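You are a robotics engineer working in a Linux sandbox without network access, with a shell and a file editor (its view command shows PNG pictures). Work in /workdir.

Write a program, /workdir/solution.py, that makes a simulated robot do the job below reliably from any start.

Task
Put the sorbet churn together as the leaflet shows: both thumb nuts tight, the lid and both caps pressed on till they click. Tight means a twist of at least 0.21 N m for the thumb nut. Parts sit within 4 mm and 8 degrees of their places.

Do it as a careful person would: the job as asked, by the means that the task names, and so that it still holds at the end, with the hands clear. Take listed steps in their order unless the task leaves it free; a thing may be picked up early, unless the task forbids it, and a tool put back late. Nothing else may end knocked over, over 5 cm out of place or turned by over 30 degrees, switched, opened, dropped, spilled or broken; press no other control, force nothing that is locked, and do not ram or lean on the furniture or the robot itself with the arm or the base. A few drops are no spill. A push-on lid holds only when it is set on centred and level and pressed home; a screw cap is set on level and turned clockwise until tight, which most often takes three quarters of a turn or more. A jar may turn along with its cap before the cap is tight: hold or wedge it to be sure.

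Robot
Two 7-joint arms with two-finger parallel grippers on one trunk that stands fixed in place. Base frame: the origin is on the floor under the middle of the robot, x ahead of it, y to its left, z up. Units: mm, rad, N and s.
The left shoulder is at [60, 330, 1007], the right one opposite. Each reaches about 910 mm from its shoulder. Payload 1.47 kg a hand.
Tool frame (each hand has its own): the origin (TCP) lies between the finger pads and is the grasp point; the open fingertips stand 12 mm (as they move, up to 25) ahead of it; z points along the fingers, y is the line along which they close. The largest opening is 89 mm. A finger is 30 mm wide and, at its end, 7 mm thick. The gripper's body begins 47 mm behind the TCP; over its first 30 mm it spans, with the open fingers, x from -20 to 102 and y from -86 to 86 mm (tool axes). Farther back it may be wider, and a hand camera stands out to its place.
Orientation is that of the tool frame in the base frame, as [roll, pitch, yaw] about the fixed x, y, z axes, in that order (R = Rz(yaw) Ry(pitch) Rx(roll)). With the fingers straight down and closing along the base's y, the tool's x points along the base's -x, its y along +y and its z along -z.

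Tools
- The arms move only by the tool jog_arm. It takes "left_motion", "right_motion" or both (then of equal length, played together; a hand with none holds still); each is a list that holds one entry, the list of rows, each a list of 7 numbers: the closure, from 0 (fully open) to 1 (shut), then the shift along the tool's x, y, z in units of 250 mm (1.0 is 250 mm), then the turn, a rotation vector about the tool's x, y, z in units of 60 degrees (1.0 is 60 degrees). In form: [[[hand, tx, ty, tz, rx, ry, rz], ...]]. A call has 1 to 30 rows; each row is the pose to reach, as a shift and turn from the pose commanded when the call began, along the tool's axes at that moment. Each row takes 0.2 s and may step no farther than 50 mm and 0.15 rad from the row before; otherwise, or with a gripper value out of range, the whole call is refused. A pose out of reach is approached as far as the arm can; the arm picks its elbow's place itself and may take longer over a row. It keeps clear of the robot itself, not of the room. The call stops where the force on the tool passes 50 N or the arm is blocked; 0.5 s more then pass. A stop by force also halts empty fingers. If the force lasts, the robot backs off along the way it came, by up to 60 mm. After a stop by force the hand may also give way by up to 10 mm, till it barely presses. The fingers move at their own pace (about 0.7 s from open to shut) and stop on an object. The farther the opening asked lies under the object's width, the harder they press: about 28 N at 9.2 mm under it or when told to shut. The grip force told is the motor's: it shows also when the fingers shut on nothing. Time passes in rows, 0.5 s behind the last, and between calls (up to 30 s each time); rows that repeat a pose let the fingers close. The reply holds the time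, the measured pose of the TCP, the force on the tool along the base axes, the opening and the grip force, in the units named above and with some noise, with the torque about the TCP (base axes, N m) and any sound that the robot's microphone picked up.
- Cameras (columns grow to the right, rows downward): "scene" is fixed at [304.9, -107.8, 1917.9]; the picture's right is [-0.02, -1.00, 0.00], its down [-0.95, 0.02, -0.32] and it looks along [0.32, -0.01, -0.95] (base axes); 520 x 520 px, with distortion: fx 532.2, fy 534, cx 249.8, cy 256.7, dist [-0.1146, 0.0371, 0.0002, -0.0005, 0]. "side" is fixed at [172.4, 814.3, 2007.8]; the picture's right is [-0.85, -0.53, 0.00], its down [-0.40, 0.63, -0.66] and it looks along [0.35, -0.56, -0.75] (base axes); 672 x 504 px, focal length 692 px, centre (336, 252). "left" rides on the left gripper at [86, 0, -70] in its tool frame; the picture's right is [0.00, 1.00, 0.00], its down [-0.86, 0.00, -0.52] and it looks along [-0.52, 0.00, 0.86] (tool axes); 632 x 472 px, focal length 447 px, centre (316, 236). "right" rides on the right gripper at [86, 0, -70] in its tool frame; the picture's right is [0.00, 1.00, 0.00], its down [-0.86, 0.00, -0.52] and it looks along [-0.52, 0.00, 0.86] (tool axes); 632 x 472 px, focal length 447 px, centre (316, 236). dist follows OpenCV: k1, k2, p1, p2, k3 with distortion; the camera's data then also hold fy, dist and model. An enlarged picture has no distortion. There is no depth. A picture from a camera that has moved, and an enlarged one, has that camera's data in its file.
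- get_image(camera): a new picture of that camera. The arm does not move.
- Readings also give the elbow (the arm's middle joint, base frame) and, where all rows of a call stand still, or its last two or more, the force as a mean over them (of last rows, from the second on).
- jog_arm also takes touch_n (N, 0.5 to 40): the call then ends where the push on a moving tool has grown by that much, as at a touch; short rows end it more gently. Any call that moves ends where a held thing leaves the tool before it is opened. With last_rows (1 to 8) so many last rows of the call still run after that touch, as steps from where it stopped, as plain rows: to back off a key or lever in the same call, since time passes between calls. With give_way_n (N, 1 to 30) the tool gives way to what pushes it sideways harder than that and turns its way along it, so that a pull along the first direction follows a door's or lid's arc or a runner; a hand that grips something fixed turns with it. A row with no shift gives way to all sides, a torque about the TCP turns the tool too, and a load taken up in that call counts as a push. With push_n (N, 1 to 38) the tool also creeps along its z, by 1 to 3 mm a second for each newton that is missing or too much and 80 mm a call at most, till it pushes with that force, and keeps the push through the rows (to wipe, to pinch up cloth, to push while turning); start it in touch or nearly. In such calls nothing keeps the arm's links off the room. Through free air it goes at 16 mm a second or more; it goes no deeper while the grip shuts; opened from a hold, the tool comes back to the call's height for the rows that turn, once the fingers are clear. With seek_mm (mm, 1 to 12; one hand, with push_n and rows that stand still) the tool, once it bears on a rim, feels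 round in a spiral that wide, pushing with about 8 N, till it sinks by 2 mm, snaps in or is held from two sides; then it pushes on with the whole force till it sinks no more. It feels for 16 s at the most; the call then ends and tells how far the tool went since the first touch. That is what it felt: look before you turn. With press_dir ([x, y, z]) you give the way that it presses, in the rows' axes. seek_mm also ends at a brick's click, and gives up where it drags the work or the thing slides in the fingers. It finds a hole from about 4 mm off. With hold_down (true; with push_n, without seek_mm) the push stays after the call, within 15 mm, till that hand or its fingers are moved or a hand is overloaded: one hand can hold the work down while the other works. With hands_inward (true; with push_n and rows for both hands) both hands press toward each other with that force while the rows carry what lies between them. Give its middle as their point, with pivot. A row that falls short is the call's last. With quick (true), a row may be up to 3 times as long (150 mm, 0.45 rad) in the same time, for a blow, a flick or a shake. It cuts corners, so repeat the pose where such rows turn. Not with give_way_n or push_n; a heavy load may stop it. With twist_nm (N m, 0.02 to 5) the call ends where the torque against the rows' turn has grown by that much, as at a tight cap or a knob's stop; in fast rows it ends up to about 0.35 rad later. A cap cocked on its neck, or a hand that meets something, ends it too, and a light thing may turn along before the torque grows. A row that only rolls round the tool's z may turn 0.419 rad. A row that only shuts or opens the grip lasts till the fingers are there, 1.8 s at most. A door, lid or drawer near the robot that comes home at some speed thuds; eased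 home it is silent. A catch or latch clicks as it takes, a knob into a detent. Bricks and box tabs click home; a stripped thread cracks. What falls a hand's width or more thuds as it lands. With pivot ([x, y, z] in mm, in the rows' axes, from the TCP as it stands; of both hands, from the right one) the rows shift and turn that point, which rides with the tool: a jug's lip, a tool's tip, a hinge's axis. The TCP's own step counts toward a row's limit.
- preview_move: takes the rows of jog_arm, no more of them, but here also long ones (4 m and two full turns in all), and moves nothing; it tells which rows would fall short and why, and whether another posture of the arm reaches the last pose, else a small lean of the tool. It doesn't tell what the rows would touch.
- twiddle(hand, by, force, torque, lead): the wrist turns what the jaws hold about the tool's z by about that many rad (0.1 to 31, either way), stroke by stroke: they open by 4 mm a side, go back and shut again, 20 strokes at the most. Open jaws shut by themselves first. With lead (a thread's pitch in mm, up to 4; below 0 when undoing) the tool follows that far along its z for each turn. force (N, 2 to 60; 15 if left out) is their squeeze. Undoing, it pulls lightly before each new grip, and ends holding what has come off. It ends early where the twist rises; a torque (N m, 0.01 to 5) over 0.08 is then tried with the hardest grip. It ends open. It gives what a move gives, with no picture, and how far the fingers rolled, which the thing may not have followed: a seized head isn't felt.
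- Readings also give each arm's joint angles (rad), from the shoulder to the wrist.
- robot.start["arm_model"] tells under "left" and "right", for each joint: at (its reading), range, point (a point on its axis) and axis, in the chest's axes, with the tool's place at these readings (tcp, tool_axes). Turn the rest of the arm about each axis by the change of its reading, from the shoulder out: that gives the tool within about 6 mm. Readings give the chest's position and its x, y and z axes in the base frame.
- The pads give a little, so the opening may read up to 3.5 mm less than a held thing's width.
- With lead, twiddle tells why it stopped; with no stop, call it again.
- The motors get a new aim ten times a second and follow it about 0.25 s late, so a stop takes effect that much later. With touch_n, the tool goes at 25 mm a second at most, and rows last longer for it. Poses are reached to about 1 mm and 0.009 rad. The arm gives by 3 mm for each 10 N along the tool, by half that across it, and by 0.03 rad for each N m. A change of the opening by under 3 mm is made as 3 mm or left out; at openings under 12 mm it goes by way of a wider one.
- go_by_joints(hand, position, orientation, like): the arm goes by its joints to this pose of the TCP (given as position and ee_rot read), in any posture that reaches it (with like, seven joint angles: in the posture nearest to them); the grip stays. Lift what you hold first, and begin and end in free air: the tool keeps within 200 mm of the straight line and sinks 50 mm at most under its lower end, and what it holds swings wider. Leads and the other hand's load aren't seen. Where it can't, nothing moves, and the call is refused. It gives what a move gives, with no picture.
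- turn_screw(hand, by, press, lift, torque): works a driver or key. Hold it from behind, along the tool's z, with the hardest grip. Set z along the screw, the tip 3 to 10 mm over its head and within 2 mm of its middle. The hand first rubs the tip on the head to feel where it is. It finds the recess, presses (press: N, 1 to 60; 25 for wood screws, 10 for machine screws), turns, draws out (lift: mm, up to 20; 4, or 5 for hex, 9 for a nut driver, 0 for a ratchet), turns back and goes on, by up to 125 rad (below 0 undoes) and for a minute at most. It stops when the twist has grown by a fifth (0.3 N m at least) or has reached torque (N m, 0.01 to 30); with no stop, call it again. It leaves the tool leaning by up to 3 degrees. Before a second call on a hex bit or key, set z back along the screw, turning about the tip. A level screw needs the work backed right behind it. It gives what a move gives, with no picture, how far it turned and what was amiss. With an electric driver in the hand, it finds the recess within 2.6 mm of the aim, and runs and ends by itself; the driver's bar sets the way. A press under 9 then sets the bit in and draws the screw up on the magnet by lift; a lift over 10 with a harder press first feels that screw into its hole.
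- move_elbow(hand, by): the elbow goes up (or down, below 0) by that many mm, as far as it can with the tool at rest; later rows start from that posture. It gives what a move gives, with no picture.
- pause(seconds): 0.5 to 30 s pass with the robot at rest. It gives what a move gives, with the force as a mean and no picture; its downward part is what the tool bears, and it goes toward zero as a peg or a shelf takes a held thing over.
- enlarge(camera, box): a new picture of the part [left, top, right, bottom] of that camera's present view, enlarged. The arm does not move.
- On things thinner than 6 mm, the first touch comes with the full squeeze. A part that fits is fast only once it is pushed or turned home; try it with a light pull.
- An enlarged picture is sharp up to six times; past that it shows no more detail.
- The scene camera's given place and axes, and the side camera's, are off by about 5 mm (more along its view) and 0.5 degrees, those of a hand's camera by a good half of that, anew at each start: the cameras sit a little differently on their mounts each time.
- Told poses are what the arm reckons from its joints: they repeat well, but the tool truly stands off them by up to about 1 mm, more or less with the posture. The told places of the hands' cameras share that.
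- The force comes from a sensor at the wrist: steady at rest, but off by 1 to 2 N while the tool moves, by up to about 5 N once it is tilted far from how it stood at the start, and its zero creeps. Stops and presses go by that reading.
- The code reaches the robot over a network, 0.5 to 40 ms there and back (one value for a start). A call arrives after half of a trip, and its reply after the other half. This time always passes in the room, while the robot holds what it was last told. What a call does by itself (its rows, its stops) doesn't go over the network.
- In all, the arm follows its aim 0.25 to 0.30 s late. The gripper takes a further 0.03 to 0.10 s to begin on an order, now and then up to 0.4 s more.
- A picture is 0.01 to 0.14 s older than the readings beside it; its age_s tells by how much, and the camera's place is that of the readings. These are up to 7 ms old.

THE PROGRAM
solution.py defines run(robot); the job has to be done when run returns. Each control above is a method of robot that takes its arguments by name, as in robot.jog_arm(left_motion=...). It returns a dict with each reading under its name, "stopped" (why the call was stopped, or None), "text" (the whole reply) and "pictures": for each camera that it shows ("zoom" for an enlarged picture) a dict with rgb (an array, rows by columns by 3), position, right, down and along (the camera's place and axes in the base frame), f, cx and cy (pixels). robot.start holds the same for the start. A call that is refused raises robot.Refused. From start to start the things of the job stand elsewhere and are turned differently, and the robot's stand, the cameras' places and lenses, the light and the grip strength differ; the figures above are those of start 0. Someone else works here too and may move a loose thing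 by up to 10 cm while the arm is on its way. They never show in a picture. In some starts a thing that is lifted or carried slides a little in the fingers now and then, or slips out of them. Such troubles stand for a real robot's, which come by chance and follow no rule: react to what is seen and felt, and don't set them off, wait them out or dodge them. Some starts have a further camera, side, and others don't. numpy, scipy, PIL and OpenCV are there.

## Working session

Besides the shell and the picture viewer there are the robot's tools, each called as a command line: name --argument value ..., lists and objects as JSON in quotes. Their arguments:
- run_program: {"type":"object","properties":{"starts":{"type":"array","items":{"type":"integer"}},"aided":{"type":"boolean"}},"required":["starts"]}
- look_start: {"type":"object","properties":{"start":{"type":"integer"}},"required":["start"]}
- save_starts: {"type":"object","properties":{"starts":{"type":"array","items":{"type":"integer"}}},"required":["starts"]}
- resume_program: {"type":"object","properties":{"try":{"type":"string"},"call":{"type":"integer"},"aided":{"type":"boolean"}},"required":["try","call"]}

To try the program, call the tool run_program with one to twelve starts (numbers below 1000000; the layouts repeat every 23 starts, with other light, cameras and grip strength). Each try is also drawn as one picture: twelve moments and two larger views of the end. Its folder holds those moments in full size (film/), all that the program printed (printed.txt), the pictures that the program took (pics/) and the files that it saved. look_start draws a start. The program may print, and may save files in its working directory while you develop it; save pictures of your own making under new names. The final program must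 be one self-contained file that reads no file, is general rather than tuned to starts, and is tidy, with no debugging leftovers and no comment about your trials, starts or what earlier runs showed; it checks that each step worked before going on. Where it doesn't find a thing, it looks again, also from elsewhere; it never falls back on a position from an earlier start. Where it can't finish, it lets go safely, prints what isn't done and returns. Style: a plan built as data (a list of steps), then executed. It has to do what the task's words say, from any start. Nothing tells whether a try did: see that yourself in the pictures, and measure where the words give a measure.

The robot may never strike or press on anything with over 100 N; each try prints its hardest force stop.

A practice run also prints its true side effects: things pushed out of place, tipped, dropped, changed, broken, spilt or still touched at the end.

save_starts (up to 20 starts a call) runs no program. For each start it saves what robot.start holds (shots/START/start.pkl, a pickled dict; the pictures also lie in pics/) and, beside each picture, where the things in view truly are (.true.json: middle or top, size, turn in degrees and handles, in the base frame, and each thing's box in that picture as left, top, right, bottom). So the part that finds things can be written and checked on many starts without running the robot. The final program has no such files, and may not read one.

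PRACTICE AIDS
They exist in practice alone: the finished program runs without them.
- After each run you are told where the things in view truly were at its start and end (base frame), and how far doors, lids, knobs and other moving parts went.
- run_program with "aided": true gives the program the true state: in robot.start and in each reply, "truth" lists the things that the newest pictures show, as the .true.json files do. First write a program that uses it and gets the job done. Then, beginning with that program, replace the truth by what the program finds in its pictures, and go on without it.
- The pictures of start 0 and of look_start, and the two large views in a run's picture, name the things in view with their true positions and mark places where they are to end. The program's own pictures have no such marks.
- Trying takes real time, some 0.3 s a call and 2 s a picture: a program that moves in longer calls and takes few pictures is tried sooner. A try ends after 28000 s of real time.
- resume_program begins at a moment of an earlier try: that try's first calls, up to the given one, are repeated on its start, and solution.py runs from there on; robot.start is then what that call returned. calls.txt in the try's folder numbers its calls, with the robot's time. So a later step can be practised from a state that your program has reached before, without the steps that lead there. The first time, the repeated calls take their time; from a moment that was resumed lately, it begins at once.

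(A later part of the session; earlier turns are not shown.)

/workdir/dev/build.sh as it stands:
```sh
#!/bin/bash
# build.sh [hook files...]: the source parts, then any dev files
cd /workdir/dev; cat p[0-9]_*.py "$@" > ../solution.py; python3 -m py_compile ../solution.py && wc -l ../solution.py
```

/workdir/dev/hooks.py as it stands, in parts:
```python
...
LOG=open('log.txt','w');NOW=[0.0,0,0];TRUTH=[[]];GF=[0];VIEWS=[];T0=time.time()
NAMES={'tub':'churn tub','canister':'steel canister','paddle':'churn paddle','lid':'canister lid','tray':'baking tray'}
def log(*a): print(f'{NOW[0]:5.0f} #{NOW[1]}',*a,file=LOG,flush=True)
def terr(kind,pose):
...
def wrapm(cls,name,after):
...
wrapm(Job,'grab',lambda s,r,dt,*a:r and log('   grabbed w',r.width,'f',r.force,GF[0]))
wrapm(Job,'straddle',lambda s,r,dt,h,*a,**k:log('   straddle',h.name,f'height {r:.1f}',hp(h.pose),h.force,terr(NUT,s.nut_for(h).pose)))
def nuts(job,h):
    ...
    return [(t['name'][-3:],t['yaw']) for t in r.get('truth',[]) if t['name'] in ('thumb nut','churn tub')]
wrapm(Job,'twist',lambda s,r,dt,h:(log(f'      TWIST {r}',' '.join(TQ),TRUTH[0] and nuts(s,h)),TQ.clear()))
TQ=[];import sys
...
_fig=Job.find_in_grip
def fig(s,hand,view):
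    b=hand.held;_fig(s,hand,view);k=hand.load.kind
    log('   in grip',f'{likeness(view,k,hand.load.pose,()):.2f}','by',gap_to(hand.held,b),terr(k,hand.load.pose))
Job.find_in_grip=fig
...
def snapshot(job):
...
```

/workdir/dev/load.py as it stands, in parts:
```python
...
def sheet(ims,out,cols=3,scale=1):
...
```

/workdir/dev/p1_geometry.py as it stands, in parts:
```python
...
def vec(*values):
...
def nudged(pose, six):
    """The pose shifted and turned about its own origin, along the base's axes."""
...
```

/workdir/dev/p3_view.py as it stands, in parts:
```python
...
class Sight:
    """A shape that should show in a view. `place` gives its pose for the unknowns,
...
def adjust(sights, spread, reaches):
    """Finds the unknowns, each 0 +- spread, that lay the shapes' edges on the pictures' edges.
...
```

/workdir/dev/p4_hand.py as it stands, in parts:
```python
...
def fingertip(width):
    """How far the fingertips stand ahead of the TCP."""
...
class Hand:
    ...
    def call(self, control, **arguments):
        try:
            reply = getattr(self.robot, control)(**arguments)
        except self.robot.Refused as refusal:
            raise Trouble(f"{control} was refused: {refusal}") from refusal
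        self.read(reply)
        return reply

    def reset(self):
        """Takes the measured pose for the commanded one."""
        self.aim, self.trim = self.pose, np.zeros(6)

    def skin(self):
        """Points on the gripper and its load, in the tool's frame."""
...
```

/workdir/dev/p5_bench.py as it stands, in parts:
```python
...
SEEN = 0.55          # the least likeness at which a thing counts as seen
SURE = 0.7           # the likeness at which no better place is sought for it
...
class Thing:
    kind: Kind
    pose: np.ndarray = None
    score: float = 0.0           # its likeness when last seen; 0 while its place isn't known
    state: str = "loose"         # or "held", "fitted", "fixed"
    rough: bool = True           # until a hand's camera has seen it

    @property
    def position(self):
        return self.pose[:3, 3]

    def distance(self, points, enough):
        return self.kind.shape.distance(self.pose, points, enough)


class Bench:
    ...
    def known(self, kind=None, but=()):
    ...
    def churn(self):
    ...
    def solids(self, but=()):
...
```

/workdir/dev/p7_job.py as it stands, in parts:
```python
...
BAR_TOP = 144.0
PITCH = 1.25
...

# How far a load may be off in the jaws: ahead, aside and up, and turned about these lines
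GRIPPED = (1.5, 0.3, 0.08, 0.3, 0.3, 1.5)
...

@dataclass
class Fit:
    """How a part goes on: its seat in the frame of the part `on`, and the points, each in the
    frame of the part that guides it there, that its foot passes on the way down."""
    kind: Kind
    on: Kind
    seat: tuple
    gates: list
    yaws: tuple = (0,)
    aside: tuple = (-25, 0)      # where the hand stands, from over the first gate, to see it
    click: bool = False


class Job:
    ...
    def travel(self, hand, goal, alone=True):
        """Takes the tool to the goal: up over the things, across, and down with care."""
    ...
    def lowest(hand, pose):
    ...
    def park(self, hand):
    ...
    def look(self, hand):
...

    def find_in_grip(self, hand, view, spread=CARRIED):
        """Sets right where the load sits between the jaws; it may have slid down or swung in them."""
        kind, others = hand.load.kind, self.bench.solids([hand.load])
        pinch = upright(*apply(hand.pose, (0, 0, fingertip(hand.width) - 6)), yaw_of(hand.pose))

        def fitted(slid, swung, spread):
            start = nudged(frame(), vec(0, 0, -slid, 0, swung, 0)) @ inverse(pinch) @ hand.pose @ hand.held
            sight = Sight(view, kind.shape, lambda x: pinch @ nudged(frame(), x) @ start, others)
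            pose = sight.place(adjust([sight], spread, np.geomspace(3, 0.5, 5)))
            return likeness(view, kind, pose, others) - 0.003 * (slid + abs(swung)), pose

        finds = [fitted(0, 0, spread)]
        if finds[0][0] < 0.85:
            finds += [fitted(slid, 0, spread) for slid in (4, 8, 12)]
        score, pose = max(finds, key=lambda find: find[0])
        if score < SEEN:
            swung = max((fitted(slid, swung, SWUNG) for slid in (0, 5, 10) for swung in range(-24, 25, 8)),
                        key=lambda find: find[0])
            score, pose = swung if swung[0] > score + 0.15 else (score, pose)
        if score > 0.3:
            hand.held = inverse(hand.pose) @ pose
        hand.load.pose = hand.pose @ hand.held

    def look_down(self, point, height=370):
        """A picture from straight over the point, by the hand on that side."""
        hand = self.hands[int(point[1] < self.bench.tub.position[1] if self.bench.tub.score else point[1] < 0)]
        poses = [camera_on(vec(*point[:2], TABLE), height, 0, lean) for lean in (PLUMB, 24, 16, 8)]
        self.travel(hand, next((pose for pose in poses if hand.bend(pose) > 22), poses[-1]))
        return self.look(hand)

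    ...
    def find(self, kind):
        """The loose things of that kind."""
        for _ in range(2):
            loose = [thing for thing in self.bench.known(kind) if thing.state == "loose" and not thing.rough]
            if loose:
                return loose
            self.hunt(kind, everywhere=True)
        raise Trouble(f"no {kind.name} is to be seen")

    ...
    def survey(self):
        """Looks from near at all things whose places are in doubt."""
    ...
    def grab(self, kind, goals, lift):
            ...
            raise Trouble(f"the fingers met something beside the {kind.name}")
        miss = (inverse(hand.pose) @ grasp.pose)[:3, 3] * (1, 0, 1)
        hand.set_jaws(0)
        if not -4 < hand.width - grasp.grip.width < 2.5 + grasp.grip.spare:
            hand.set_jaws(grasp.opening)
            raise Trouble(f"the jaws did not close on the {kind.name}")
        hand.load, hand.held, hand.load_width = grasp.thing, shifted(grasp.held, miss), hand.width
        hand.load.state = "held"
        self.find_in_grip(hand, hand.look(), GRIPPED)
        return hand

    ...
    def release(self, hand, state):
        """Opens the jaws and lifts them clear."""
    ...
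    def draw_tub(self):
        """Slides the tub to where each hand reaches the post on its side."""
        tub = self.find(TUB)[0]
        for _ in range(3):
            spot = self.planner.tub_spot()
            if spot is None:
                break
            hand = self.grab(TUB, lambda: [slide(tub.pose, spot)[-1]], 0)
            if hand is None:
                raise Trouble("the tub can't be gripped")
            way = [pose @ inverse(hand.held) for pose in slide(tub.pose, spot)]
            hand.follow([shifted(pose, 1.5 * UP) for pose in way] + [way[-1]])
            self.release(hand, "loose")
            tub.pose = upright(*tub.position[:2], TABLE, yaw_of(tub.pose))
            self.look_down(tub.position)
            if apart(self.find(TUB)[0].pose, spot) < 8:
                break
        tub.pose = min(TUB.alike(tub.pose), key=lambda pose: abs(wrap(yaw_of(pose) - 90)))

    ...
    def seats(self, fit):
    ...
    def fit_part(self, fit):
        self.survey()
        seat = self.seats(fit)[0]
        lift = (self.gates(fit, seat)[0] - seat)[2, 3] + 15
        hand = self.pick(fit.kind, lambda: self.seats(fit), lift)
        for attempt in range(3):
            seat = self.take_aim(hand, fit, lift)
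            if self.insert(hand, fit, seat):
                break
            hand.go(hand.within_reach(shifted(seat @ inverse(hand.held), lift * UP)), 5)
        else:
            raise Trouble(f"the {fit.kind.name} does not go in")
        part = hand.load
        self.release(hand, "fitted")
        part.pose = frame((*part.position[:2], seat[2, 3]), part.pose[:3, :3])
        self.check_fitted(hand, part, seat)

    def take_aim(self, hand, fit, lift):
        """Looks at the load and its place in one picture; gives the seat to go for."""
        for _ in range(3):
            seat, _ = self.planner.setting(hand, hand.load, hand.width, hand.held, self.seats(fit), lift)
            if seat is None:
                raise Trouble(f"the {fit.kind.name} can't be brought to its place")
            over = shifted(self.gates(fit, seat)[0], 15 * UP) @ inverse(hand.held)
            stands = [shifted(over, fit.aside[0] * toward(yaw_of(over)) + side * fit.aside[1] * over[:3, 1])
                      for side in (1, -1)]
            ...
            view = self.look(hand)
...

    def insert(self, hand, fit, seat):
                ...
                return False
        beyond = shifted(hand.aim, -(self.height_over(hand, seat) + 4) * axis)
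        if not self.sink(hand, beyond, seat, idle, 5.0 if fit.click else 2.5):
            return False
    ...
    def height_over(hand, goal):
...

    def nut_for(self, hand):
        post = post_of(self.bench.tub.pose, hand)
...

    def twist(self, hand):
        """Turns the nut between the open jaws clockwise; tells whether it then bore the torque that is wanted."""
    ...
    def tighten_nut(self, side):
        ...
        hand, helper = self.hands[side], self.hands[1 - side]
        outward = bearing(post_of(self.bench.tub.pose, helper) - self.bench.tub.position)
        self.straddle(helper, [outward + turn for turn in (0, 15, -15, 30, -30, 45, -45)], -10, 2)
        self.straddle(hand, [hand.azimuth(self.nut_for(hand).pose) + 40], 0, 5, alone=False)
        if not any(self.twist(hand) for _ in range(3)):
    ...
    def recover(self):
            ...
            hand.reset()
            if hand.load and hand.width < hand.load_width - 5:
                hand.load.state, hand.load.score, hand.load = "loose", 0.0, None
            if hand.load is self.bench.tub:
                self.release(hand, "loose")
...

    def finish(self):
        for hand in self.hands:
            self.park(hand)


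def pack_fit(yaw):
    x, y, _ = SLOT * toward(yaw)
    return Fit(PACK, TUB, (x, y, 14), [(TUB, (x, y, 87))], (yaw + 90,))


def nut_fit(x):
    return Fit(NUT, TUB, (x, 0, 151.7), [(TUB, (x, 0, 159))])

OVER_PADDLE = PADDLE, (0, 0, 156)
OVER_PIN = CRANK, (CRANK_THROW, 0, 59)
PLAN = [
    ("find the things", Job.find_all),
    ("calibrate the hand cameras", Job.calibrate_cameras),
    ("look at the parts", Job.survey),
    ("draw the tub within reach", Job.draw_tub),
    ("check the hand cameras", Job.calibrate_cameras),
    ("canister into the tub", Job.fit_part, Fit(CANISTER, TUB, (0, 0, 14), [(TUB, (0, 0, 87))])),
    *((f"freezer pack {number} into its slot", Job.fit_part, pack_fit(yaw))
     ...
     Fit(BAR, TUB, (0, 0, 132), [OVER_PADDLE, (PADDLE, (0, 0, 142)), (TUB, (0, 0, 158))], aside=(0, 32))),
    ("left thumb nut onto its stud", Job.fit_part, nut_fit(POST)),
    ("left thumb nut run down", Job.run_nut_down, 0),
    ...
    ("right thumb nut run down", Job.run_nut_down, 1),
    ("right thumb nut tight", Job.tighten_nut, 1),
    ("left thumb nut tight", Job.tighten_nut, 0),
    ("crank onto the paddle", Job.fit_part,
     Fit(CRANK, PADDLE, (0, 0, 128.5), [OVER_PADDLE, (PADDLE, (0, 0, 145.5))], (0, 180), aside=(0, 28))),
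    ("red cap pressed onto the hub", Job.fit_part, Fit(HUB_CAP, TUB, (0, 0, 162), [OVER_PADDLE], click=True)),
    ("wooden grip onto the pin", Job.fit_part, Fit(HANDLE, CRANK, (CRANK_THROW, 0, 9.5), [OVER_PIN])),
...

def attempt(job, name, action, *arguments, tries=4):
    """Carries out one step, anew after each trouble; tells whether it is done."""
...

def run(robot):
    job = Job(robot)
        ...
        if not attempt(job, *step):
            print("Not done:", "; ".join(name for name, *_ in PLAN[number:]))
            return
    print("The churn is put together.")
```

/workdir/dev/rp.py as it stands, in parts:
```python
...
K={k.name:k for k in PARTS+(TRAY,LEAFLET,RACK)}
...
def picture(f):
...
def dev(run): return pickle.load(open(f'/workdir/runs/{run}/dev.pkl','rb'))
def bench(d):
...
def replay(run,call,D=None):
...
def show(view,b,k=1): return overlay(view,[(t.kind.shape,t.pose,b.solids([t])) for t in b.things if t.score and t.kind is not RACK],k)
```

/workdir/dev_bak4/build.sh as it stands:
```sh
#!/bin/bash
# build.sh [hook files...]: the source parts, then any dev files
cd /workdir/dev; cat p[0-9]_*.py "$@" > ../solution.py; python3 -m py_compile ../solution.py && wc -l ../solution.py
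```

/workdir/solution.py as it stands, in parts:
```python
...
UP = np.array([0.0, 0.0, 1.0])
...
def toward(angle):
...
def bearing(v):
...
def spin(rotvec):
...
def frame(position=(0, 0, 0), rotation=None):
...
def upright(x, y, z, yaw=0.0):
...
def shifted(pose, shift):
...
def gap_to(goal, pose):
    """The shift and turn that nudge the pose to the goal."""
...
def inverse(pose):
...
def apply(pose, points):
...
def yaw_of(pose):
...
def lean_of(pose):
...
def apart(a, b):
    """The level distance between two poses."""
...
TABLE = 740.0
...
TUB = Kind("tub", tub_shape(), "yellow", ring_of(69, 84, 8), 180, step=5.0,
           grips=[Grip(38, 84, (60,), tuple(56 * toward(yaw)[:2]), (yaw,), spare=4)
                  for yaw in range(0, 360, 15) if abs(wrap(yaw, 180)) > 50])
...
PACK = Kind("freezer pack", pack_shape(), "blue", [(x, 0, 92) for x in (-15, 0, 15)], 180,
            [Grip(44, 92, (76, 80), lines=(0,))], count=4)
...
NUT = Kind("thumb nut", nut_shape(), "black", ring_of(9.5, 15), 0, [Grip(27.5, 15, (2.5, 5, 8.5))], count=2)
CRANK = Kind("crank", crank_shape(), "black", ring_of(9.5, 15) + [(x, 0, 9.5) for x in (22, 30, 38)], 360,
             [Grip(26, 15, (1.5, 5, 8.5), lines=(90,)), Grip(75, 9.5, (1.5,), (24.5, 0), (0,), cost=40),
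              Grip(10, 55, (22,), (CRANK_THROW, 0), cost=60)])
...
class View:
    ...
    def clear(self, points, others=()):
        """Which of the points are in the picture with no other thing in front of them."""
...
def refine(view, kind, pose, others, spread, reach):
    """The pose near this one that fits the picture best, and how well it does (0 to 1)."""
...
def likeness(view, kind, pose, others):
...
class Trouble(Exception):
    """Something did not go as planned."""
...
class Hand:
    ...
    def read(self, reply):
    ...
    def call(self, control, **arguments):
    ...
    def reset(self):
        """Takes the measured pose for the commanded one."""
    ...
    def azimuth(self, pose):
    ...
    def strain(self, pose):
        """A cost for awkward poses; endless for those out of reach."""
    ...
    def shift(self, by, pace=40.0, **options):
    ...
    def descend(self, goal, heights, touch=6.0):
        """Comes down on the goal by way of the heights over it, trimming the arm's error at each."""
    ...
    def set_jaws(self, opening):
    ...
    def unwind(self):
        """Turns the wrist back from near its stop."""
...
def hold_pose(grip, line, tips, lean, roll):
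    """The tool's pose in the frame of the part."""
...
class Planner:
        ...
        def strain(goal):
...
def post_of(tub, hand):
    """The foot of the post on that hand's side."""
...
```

```bash
cd /workdir/dev; cat > ed.py <<'EOF'
def sub(f,a,b):
    s=open(f).read();assert s.count(a)==1,(f,a,s.count(a));open(f,'w').write(s.replace(a,b))
def cut(f,a,b,new):
    s=open(f).read();assert s.count(a)==1,(f,a,s.count(a));i=s.index(a);j=s.index(b,i+1) if b else len(s);open(f,'w').write(s[:i]+new+s[j:])
EOF
python3 - <<'EOF'
exec(open('ed.py').read())
f='p7_job.py'
cut(f,'    def nut_for(','    def twist(','''    def nut_on(self, hand):
        """The nut on the post on that hand's side, or None."""
        post = frame(post_of(self.bench.tub.pose, hand))
        return next((part for part in self.bench.churn() if part.kind is NUT and apart(part.pose, post) < 20), None)

    def straddle(self, hand, headings, lean, gap, alone=True):
        """Lowers the open jaws round the nut on that hand's side; gives the nut's height over the bar."""
        def tool(heading):
            return upright(*nut.position, heading + 90) @ hold_pose(NUT.grips[0], 0, 5.5, lean, 0)

        nut = self.nut_on(hand)
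        if nut is None:
            raise Trouble("a thumb nut is missing from its post")
        heading = min(headings, key=lambda heading: hand.strain(tool(heading)) + headings.index(heading))
        for _ in range(2):
            self.travel(hand, shifted(tool(heading), 40 * UP), alone)
            hand.set_jaws(NUT.grips[0].width + 2 * gap)
            view = self.look(hand)
            post, others = post_of(self.bench.tub.pose, hand), self.bench.solids([nut])
            pose, score = max((refine(view, NUT, frame(post + height * UP), others, (1, 1, 2, 1, 1, 0.01), 2.5)
                               for height in BAR_TOP + np.arange(0, 13, 3)), key=lambda find: find[1])
            if score >= SEEN or not alone:
                break
            self.look_down(post, 400)
            self.find(TUB)
        if score < 0.45:
            nut.state, nut.score = "loose", 0.0
            raise Trouble("the thumb nut is not on its post")
        nut.pose = frame(pose[:3, 3])
        hand.reset()
        hand.descend(tool(heading), (30, 22, 0))
        if hand.pose[2, 3] > tool(heading)[2, 3] + 3:
            raise Trouble("the fingers met the thumb nut")
        return pose[2, 3] - post[2] - BAR_TOP

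    def mount_nut(self, side):
        """Sets a nut on its stud and spins it down until it bears on the bar."""
        hand, bore = self.hands[side], False
        tub = self.find(TUB)[0]
        if self.nut_on(hand) is None:
            x = apply(inverse(tub.pose), post_of(tub.pose, hand))[0]
            self.fit_part(Fit(NUT, TUB, (x, 0, 151.7), [(TUB, (x, 0, 159))]))
        for _ in range(5):
            height = self.straddle(hand, [hand.azimuth(self.nut_on(hand).pose)], 0, 5)
            if bore and height < 3:
                return
            reply = hand.call("twiddle", hand=hand.name, by=20.0, force=8.0, torque=0.07, lead=PITCH)
            bore = "twist" in reply["text"]
            hand.opening = hand.width
            hand.reset()
            hand.set_jaws(NUT.grips[0].width + 10)
            hand.shift(40 * UP, 15)
            hand.unwind()
        raise Trouble("the thumb nut does not run down")

''')
sub(f,'''        outward = bearing(post_of(self.bench.tub.pose, helper) - self.bench.tub.position)
''','''        tub = self.find(TUB)[0]
        outward = bearing(post_of(tub.pose, helper) - tub.position)
''')
sub(f,'[hand.azimuth(self.nut_for(hand).pose) + 40]','[hand.azimuth(frame(post_of(tub.pose, hand))) + 40]')
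cut(f,'def nut_fit(','OVER_PADDLE =','')
cut(f,'    ("left thumb nut onto its stud"','    ("right thumb nut tight"','''    ("left thumb nut onto its stud", Job.mount_nut, 0),
    ("right thumb nut onto its stud", Job.mount_nut, 1),
''')
# dropped into the seat
sub(f,'''        self.survey()
        seat = self.seats(fit)[0]
''','''        self.reclaim(fit)
        self.survey()
        seat = self.seats(fit)[0]
''')
sub(f,'''    def take_aim(''','''    def reclaim(self, fit):
        """Looks whether a part that was lost near its seat has dropped into it."""
        for part in self.bench.things:
            if part.kind is fit.kind and not part.score and part.pose is not None \\
                    and apart(part.pose, self.seats(fit)[0]) < 70:
                view, others = self.look_down(self.seats(fit)[0][:3, 3] + (20, 0, 0), 400), self.bench.solids()
                finds = [refine(view, fit.kind, shifted(seat, height * UP), others, (1, 1, 2, 1, 1, 10), 3.0)
                         for seat in self.seats(fit)[::1 if fit.kind.period else 24] for height in (0, 4, 8)]
                pose, score = max(finds, key=lambda find: find[1])
                if score > SURE:
                    part.pose, part.score, part.state, part.rough = pose, score, "perched", False

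    def take_aim(''')
sub(f,'''            loose = [thing for thing in self.bench.known(kind) if thing.state == "loose" and not thing.rough]
            if loose:
                return loose
''','''            for state in ("perched", "loose"):
                things = [thing for thing in self.bench.known(kind) if thing.state == state and not thing.rough]
                if things:
                    return things
''')
sub(f,'"""The loose things of that kind."""','"""The things of that kind that are still to be fitted."""')
sub('p5_bench.py','# or "held", "fitted", "fixed"','# or "held", "perched" (dropped onto its seat), "fitted", "fixed"')
sub(f,'''    def finish(self):
        for hand in self.hands:
            self.park(hand)
''','''    def finish(self):
        """Lowers any load until it is borne, lets go of it, and rests the hands."""
        for hand in self.hands:
            if hand.load:
                hand.reset()
                hand.shift((TABLE - self.lowest(hand, hand.pose)) * UP, 4, touch_n=4)
                self.release(hand, "loose")
            self.park(hand)
''')
sub(f,'''            print("Not done:", "; ".join(name for name, *_ in PLAN[number:]))
''','''            attempt(job, *PLAN[-1])
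            print("Not done:", "; ".join(name for name, *_ in PLAN[number:-1] or PLAN[-1:]))
''')
h='hooks.py'
sub(h,'s.nut_for(h).pose','s.nut_on(h).pose')
sub(h,'''def fig(s,hand,view):
    b=hand.held;_fig(s,hand,view);k=hand.load.kind
    log('   in grip',f'{likeness(view,k,hand.load.pose,()):.2f}','by',gap_to(hand.held,b),terr(k,hand.load.pose))''','''def fig(s,hand,view,*a):
    b=hand.held;state=snapshot(s);_fig(s,hand,view,*a);k=hand.load.kind;R=spin((0,0,yaw_of(hand.pose)))
    log('   in grip'+'0'*len(a),f'{likeness(view,k,hand.load.pose,s.bench.solids([hand.load])):.2f}','by',(gap_to(hand.pose@hand.held,hand.pose@b).reshape(2,3)@R).ravel(),terr(k,hand.load.pose))
    if sys._getframe(1).f_code.co_name!='look': VIEWS.append(dict(call=NOW[1],pic=NOW[2],hand=hand.name,pose=hand.pose,width=hand.width,before=state,after=snapshot(s),truth=TRUTH[0]))''')
sub(h,'''wrapm(Job,'twist',lambda s,r,dt,h:(log(f'      TWIST {r}',' '.join(TQ),TRUTH[0] and nuts(s,h)),TQ.clear()))''','''wrapm(Job,'twist',lambda s,r,dt,h:(log(f'      TWIST {r}',' '.join(TQ)),TQ.clear()))''')
EOF
./build.sh hooks.py; python3 -m pyflakes ../solution.py 2>/dev/null | head
cat > t.py <<'EOF'
exec(open('/workdir/dev/rp.py').read())
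np.set_printoptions(precision=1,suppress=True,linewidth=200)
NAMES={'tub':'churn tub','canister':'steel canister','paddle':'churn paddle','lid':'canister lid','tray':'baking tray'}
import collections,types
res=collections.defaultdict(list)
for run in ['020_start0','020_start5','020_start9','020_start18','019_start11','019_start2']:
    D=dev(run)
    for v in D['views']:
        i=int(v['hand']=='right');h=v['before']['hands'][i]
        if h[3] is None: continue
        name=v['before']['things'][h[3]][0];kind=K[name];pose=v['pose']@h[4]
        tt=[x for x in v['truth'] if x['name']==NAMES.get(name,name)]
        if not tt: continue
        cc=(24.5 if kind is CRANK else 0,0,kind.top/2+.5*(kind is PACK));c=apply(pose,cc)
        x=min(tt,key=lambda x:np.linalg.norm(c-x['centre']))
        if x['tilt']>2: continue
        view,b,_,_=replay(run,v['call'],D)
        for slide in (0,4):
            hand=object.__new__(Hand);hand.pose=v['pose'];hand.width=v['width'];hand.load=b.things[h[3]]
            true=shifted(pose,x['centre']-c)
            job=object.__new__(Job);job.bench=b
            hand.held=inverse(v['pose'])@shifted(true,1.0*toward(yaw_of(v['pose'])))
            job.find_in_grip(hand,view,GRIPPED);e0=(apply(hand.load.pose,cc)-x['centre'])@spin((0,0,yaw_of(v['pose'])))
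            hand.held=inverse(v['pose'])@shifted(hand.load.pose,slide*UP)
            job.find_in_grip(hand,view);e1=(apply(hand.load.pose,cc)-x['centre'])@spin((0,0,yaw_of(v['pose'])))
            res[name,slide].append([*e0,*e1,lean_of(hand.load.pose),10*likeness(view,kind,hand.load.pose,b.solids([hand.load]))])
for k,r in res.items():
    r=np.array(r);print(k,len(r),'mean',r.mean(0),'max',np.abs(r).max(0)[:7],'min',r[:,7].min().round(1))
EOF
python3 t.py
```

```text
1992 ../solution.py
('canister', 0) 5 mean [-0.1 -0.  -0.  -0.1 -0.1 -0.3  0.3  8.2] max [0.7 0.3 0.  0.7 0.3 0.5 0.5] min 7.1
('canister', 4) 5 mean [-0.1 -0.  -0.  -0.1 -0.1 -0.3  0.3  8.2] max [0.7 0.3 0.  0.7 0.3 0.5 0.5] min 7.1
('freezer pack', 0) 22 mean [-1.1  0.  -0.3 -0.9  0.   0.3  1.5  8.9] max [13.6  0.6  4.  13.6  0.6  3.8 16.2] min 7.1
('freezer pack', 4) 22 mean [-1.1  0.  -0.3 -1.   0.   0.3  1.5  9. ] max [13.6  0.6  4.  13.6  0.6  3.8 16.1] min 7.1
('paddle', 0) 5 mean [-0.1  0.1 -0.  -0.   0.1  0.5  0.5  6.5] max [0.3 0.3 0.  0.2 0.3 1.  0.6] min 5.8
('paddle', 4) 5 mean [-0.1  0.1 -0.   0.   0.1  2.7  0.5  6.8] max [0.3 0.3 0.  0.2 0.3 4.3 0.7] min 6.2
('lid', 0) 5 mean [ 0.4  0.1 -0.   0.4  0.1 -0.2  0.4  8.7] max [0.6 0.7 0.  0.6 0.7 0.6 0.9] min 8.0
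('lid', 4) 5 mean [ 0.4  0.1 -0.   0.4  0.1 -0.   0.4  8.6] max [0.6 0.7 0.  0.6 0.7 0.4 0.8] min 7.9
('thumb nut', 0) 10 mean [ 0.4  0.2  0.   0.3  0.2 -0.   0.3  8.3] max [1.6 1.  0.  1.6 1.1 0.2 0.4] min 1.4
('thumb nut', 4) 10 mean [0.4 0.2 0.  0.4 0.2 0.4 0.3 8.2] max [1.6 1.  0.  1.6 1.1 4.  0.4] min 1.6
('crank', 0) 3 mean [-0.5  0.2 -0.  -0.5  0.2 -0.1  0.4  8.1] max [0.5 0.8 0.  0.6 0.8 0.2 0.6] min 7.6
('crank', 4) 3 mean [-0.5  0.2 -0.  -0.6  0.2 -0.   0.5  8.3] max [0.5 0.8 0.  0.6 0.8 0.1 0.7] min 7.8
('red hub cap', 0) 3 mean [ 0.3 -0.   0.   0.3 -0.   0.   0.4  9.1] max [1.  0.3 0.  0.9 0.3 0.4 0.9] min 8.1
('red hub cap', 4) 3 mean [ 0.3 -0.   0.   0.3 -0.  -0.   0.3  9. ] max [1.  0.3 0.  0.9 0.3 0.2 0.7] min 8.1
('wooden grip', 0) 3 mean [-0.1 -0.1 -0.  -0.1 -0.1 -0.   0.5  8.9] max [0.9 0.3 0.  0.9 0.4 0.1 0.8] min 8.8
('wooden grip', 4) 3 mean [-0.1 -0.1 -0.  -0.1 -0.1 -0.   0.5  8.9] max [0.9 0.3 0.  0.9 0.4 0.  0.8] min 8.8
('green grip cap', 0) 3 mean [-0.2 -0.  -0.  -0.2  0.  -0.1  1.   9.9] max [1.  0.5 0.  1.  0.6 0.2 1.3] min 9.6
('green grip cap', 4) 3 mean [-0.2 -0.  -0.  -0.2  0.  -0.1  1.   9.9] max [1.  0.5 0.  1.  0.6 0.2 1.3] min 9.6
```

```bash
cd /workdir/dev; python3 - <<'EOF'
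s=open('t.py').read()
s=s.replace("            res[name,slide]","            if slide==0 and (abs(e1[0])>1.5 or likeness(view,kind,hand.load.pose,b.solids([hand.load]))<.5): print(run,v['call'],name,e0,e1,x['centre']-c,x['yaw'],yaw_of(pose),likeness(view,kind,true,b.solids([hand.load])),likeness(view,kind,true,()));hand.load.pose=true;IM.append(show(view,b))\n            res[name,slide]")
s=s.replace("res=coll","IM=[];res=coll").replace("for slide in (0,4)","for slide in (0,)")
s=s[:s.index("for k,r in res")]+"sheet(IM[:4],'/tmp/a.png',2)\n"
open('t2.py','w').write(s)
EOF
python3 t2.py
```

```text
020_start5 202 freezer pack [-1.4  0.1 -0. ] [-1.6  0.1 -0.1] [ 0.9  0.8 -0.1] 132.0 131.86410311919244 0.22826087474822998 0.22826087474822998
020_start5 233 freezer pack [-13.6  -0.   -0.6] [-13.6   0.   -0.7] [ 1.4 -0.6  0.3] 42.0 41.883896007691575 0.46666666865348816 0.46666666865348816
020_start9 506 thumb nut [ 1. -0.  0.] [ 1. -0.  0.] [1.9 1.1 0.5] -150.0 42.26856329335191 0.17652620375156403 0.17652620375156403
020_start18 165 freezer pack [-5.7 -0.   1.9] [-5.8 -0.   1.9] [ 0.9 -0.8 -1.1] 49.0 48.529452432883026 0.31690514087677 0.31690514087677
020_start18 479 thumb nut [1.6 0.6 0. ] [ 1.6  0.6 -0. ] [-1.4  1.1  0.3] -96.0 34.32009911363862 0.2446625828742981 0.2446625828742981
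```

View /tmp/a.png

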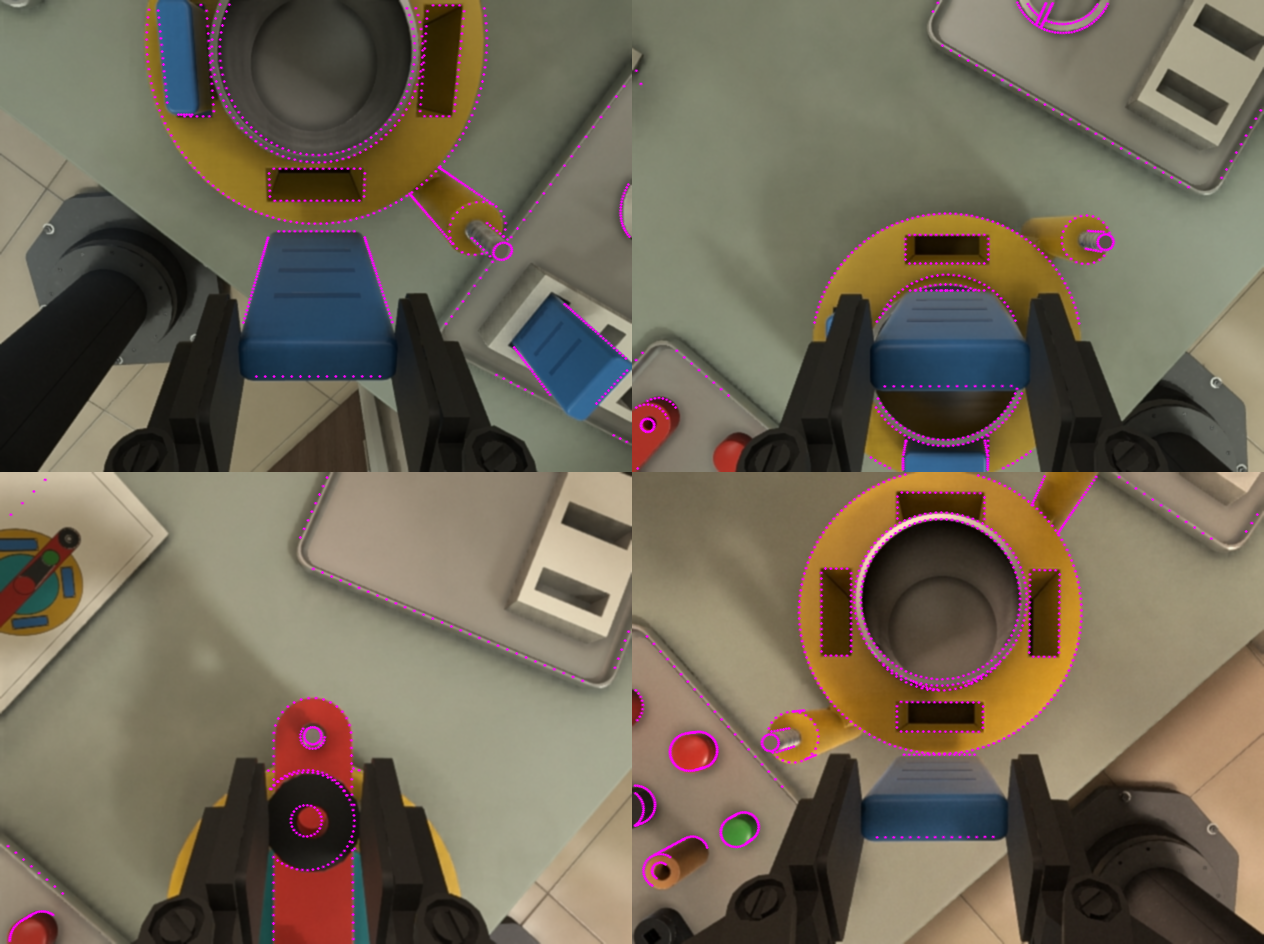

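```bash
cd /workdir/dev; python3 - <<'EOF'
exec(open('ed.py').read())
f='p7_job.py'
cut(f,'    def find_in_grip(','    def look_down(','''    def find_in_grip(self, hand, view, cases=(SLID, SWUNG)):
        """Sets right where the load sits between the jaws, by the first of the cases that fits the picture."""
        kind, others = hand.load.kind, self.bench.solids([hand.load])
        pinch = upright(*apply(hand.pose, (0, 0, fingertip(hand.width) - 6)), yaw_of(hand.pose))

        def fitted(ahead, up, swing, spread):
            start = nudged(frame(), vec(ahead, 0, up, 0, swing, 0)) @ inverse(pinch) @ hand.pose @ hand.held
            sight = Sight(view, kind.shape, lambda x: pinch @ nudged(frame(), x) @ start, others)
            pose = sight.place(adjust([sight], spread, np.geomspace(2.5, 0.5, 5)))
            return likeness(view, kind, pose, others) - 0.01 * abs(ahead) - 0.003 * (abs(up) + abs(swing)), pose

        for starts, spread, least in cases:
            score, pose = max((fitted(*start, spread) for start in starts), key=lambda find: find[0])
            if score > least:
                hand.held = inverse(hand.pose) @ pose
                break
        hand.load.pose = hand.pose @ hand.held

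''')
cut(f,'# How far a load may be off','\n\n@dataclass','''# Ways in which a load may be off in the jaws: the first guesses (ahead, up, swung), the spread round
# each (ahead, aside, up, and turned about these lines), and the least likeness that bears one out.
GRIPPED = [(ahead, 0, 0) for ahead in (0, 2, -2)], (1.5, 0.3, 0.08, 0.3, 0.3, 1.5), 0.45
SLID = [(0, -slid, 0) for slid in (0, 4, 8, 12)], (0.08, 0.1, 3, 0.3, 0.7, 0.5), 0.45
SWUNG = [(0, -slid, swing) for slid in (0, 6) for swing in range(-24, 25, 8)], (1.5, 0.3, 3, 0.3, 4, 1), 0.55
''')
sub(f,'hand.look(), GRIPPED)','hand.look(), [GRIPPED])')
sub(f,'''    click: bool = False
''','''    slack: float = 6.0           # stopped no higher than this over its seat, it is in
    click: bool = False
''')
sub(f,'5.0 if fit.click else 2.5','fit.slack')
sub(f,'[(TUB, (x, 0, 159))]))','[(TUB, (x, 0, 159))], slack=2.3))')
sub(f,'(0, 180), aside=(0, 28))','(0, 180),\n         aside=(0, 28), slack=3.0)')
s=open('t.py').read()
s=s.replace('GRIPPED)','[GRIPPED])').replace("true=shifted(pose,x['centre']-c)","true=shifted(pose,(x['centre']-c)*(0,0,1)*(abs(x['centre'][2]-c[2])>2));x['centre']=apply(true,cc)")
open('t.py','w').write(s)
EOF
time python3 t.py
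```

```text
('canister', 0) 5 mean [ 0.1 -0.1 -0.   0.1 -0.1 -0.5  0.3  8.2] max [0.2 0.3 0.  0.2 0.2 1.1 0.5] min 7.4
('canister', 4) 5 mean [ 0.1 -0.1 -0.   0.1 -0.1 -0.5  0.3  8.2] max [0.2 0.3 0.  0.2 0.2 1.1 0.5] min 7.4
('freezer pack', 0) 22 mean [ 0.3  0.  -0.   0.3  0.  -0.4  0.4  8.9] max [1.4 0.3 0.  1.5 0.4 4.2 0.9] min 7.0
('freezer pack', 4) 22 mean [ 0.3  0.  -0.   0.3  0.  -0.4  0.4  8.9] max [1.4 0.3 0.  1.5 0.4 4.2 0.9] min 7.0
('paddle', 0) 5 mean [ 0.5 -0.  -0.   0.6 -0.   0.5  0.5  6.4] max [0.6 0.1 0.  0.7 0.1 1.4 0.6] min 5.8
('paddle', 4) 5 mean [ 0.5 -0.  -0.   0.6 -0.   2.8  0.6  6.8] max [0.6 0.1 0.  0.8 0.1 4.1 0.7] min 6.2
('lid', 0) 5 mean [ 0.1 -0.1  0.   0.  -0.1 -0.2  0.5  9. ] max [0.2 0.2 0.  0.2 0.2 0.4 0.6] min 8.4
('lid', 4) 5 mean [ 0.1 -0.1  0.   0.  -0.1 -0.1  0.5  9. ] max [0.2 0.2 0.  0.2 0.2 0.3 0.6] min 8.3
('thumb nut', 0) 10 mean [-0.2  0.   0.  -0.2  0.   0.   0.3  8.9] max [0.6 0.3 0.  0.6 0.3 0.5 0.7] min 7.9
('thumb nut', 4) 10 mean [-0.2  0.   0.  -0.2  0.   0.1  0.3  8.9] max [0.6 0.3 0.  0.6 0.3 0.5 0.5] min 7.8
('crank', 0) 3 mean [ 0.  -0.1 -0.  -0.  -0.1 -0.2  0.4  8.3] max [0.1 0.3 0.1 0.1 0.3 0.3 0.5] min 7.7
('crank', 4) 3 mean [ 0.  -0.1 -0.  -0.1 -0.1 -0.2  0.5  8.4] max [0.1 0.3 0.1 0.2 0.3 0.2 0.6] min 7.8
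('red hub cap', 0) 3 mean [-0.  -0.   0.   0.  -0.   0.3  0.4  9. ] max [0.4 0.1 0.  0.4 0.1 0.5 0.9] min 7.9
('red hub cap', 4) 3 mean [-0.  -0.   0.   0.  -0.   0.3  0.4  9. ] max [0.4 0.1 0.  0.4 0.1 0.4 0.8] min 7.9
('wooden grip', 0) 3 mean [ 0.1 -0.  -0.   0.1 -0.  -0.   0.5  8.9] max [1.  0.  0.  0.9 0.  0.1 0.8] min 8.2
('wooden grip', 4) 3 mean [ 0.1 -0.  -0.   0.1 -0.  -0.   0.5  8.9] max [1.  0.  0.  1.  0.  0.1 0.8] min 8.2
('green grip cap', 0) 3 mean [ 0.1 -0.1 -0.   0.1 -0.1 -0.1  1.   9.9] max [0.4 0.3 0.  0.3 0.3 0.2 1.3] min 9.6
('green grip cap', 4) 3 mean [ 0.1 -0.1 -0.   0.1 -0.1 -0.   1.   9.9] max [0.4 0.3 0.  0.3 0.3 0.1 1.3] min 9.6
real	0m54.761s
user	0m53.886s
sys	0m0.566s
```

```bash
cd /workdir/dev; python3 - <<'EOF'
exec(open('ed.py').read())
f='p7_job.py'
sub(f,'self.height_over(hand, seat) + 4) * axis','self.height_over(hand, seat) + 7) * axis')
sub(f,'''            if hand.load and hand.width < hand.load_width - 5:
                hand.load.state, hand.load.score, hand.load = "loose", 0.0, None
''','')
sub('p4_hand.py','''        self.read(reply)
        return reply

    def reset''','''        self.read(reply)
        if self.load and self.width < self.load_width - 4:
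            lost, self.load = self.load, None
            lost.pose, lost.state, lost.score = upright(*(self.pose @ self.held)[:3, 3]), "loose", 0.0
            raise Trouble(f"the {lost.kind.name} slipped out of the jaws")
        return reply

    def reset''')
sub(f,'''        for hand in self.hands:
            hand.reset()
            if hand.load is self.bench.tub:''','''        for hand in self.hands:
            hand.call("pause", seconds=1.5)
            hand.reset()
            if hand.load is self.bench.tub:''')
cut(f,'def attempt(','def run(','''def succeeds(name, action, *arguments):
    try:
        action(*arguments)
        return True
    except Trouble as trouble:
        print(f"{name}: {trouble}")
        return False


def attempt(job, name, action, *arguments, tries=5):
    """Carries out one step, anew after each trouble; tells whether it is done."""
    for _ in range(tries):
        if succeeds(name, action, job, *arguments):
            return True
        if not any(succeeds("backing off", job.recover) for _ in range(2)):
            succeeds("letting go", job.finish)
    return False


''')
EOF
./build.sh hooks.py
```

```text
1997 ../solution.py
```

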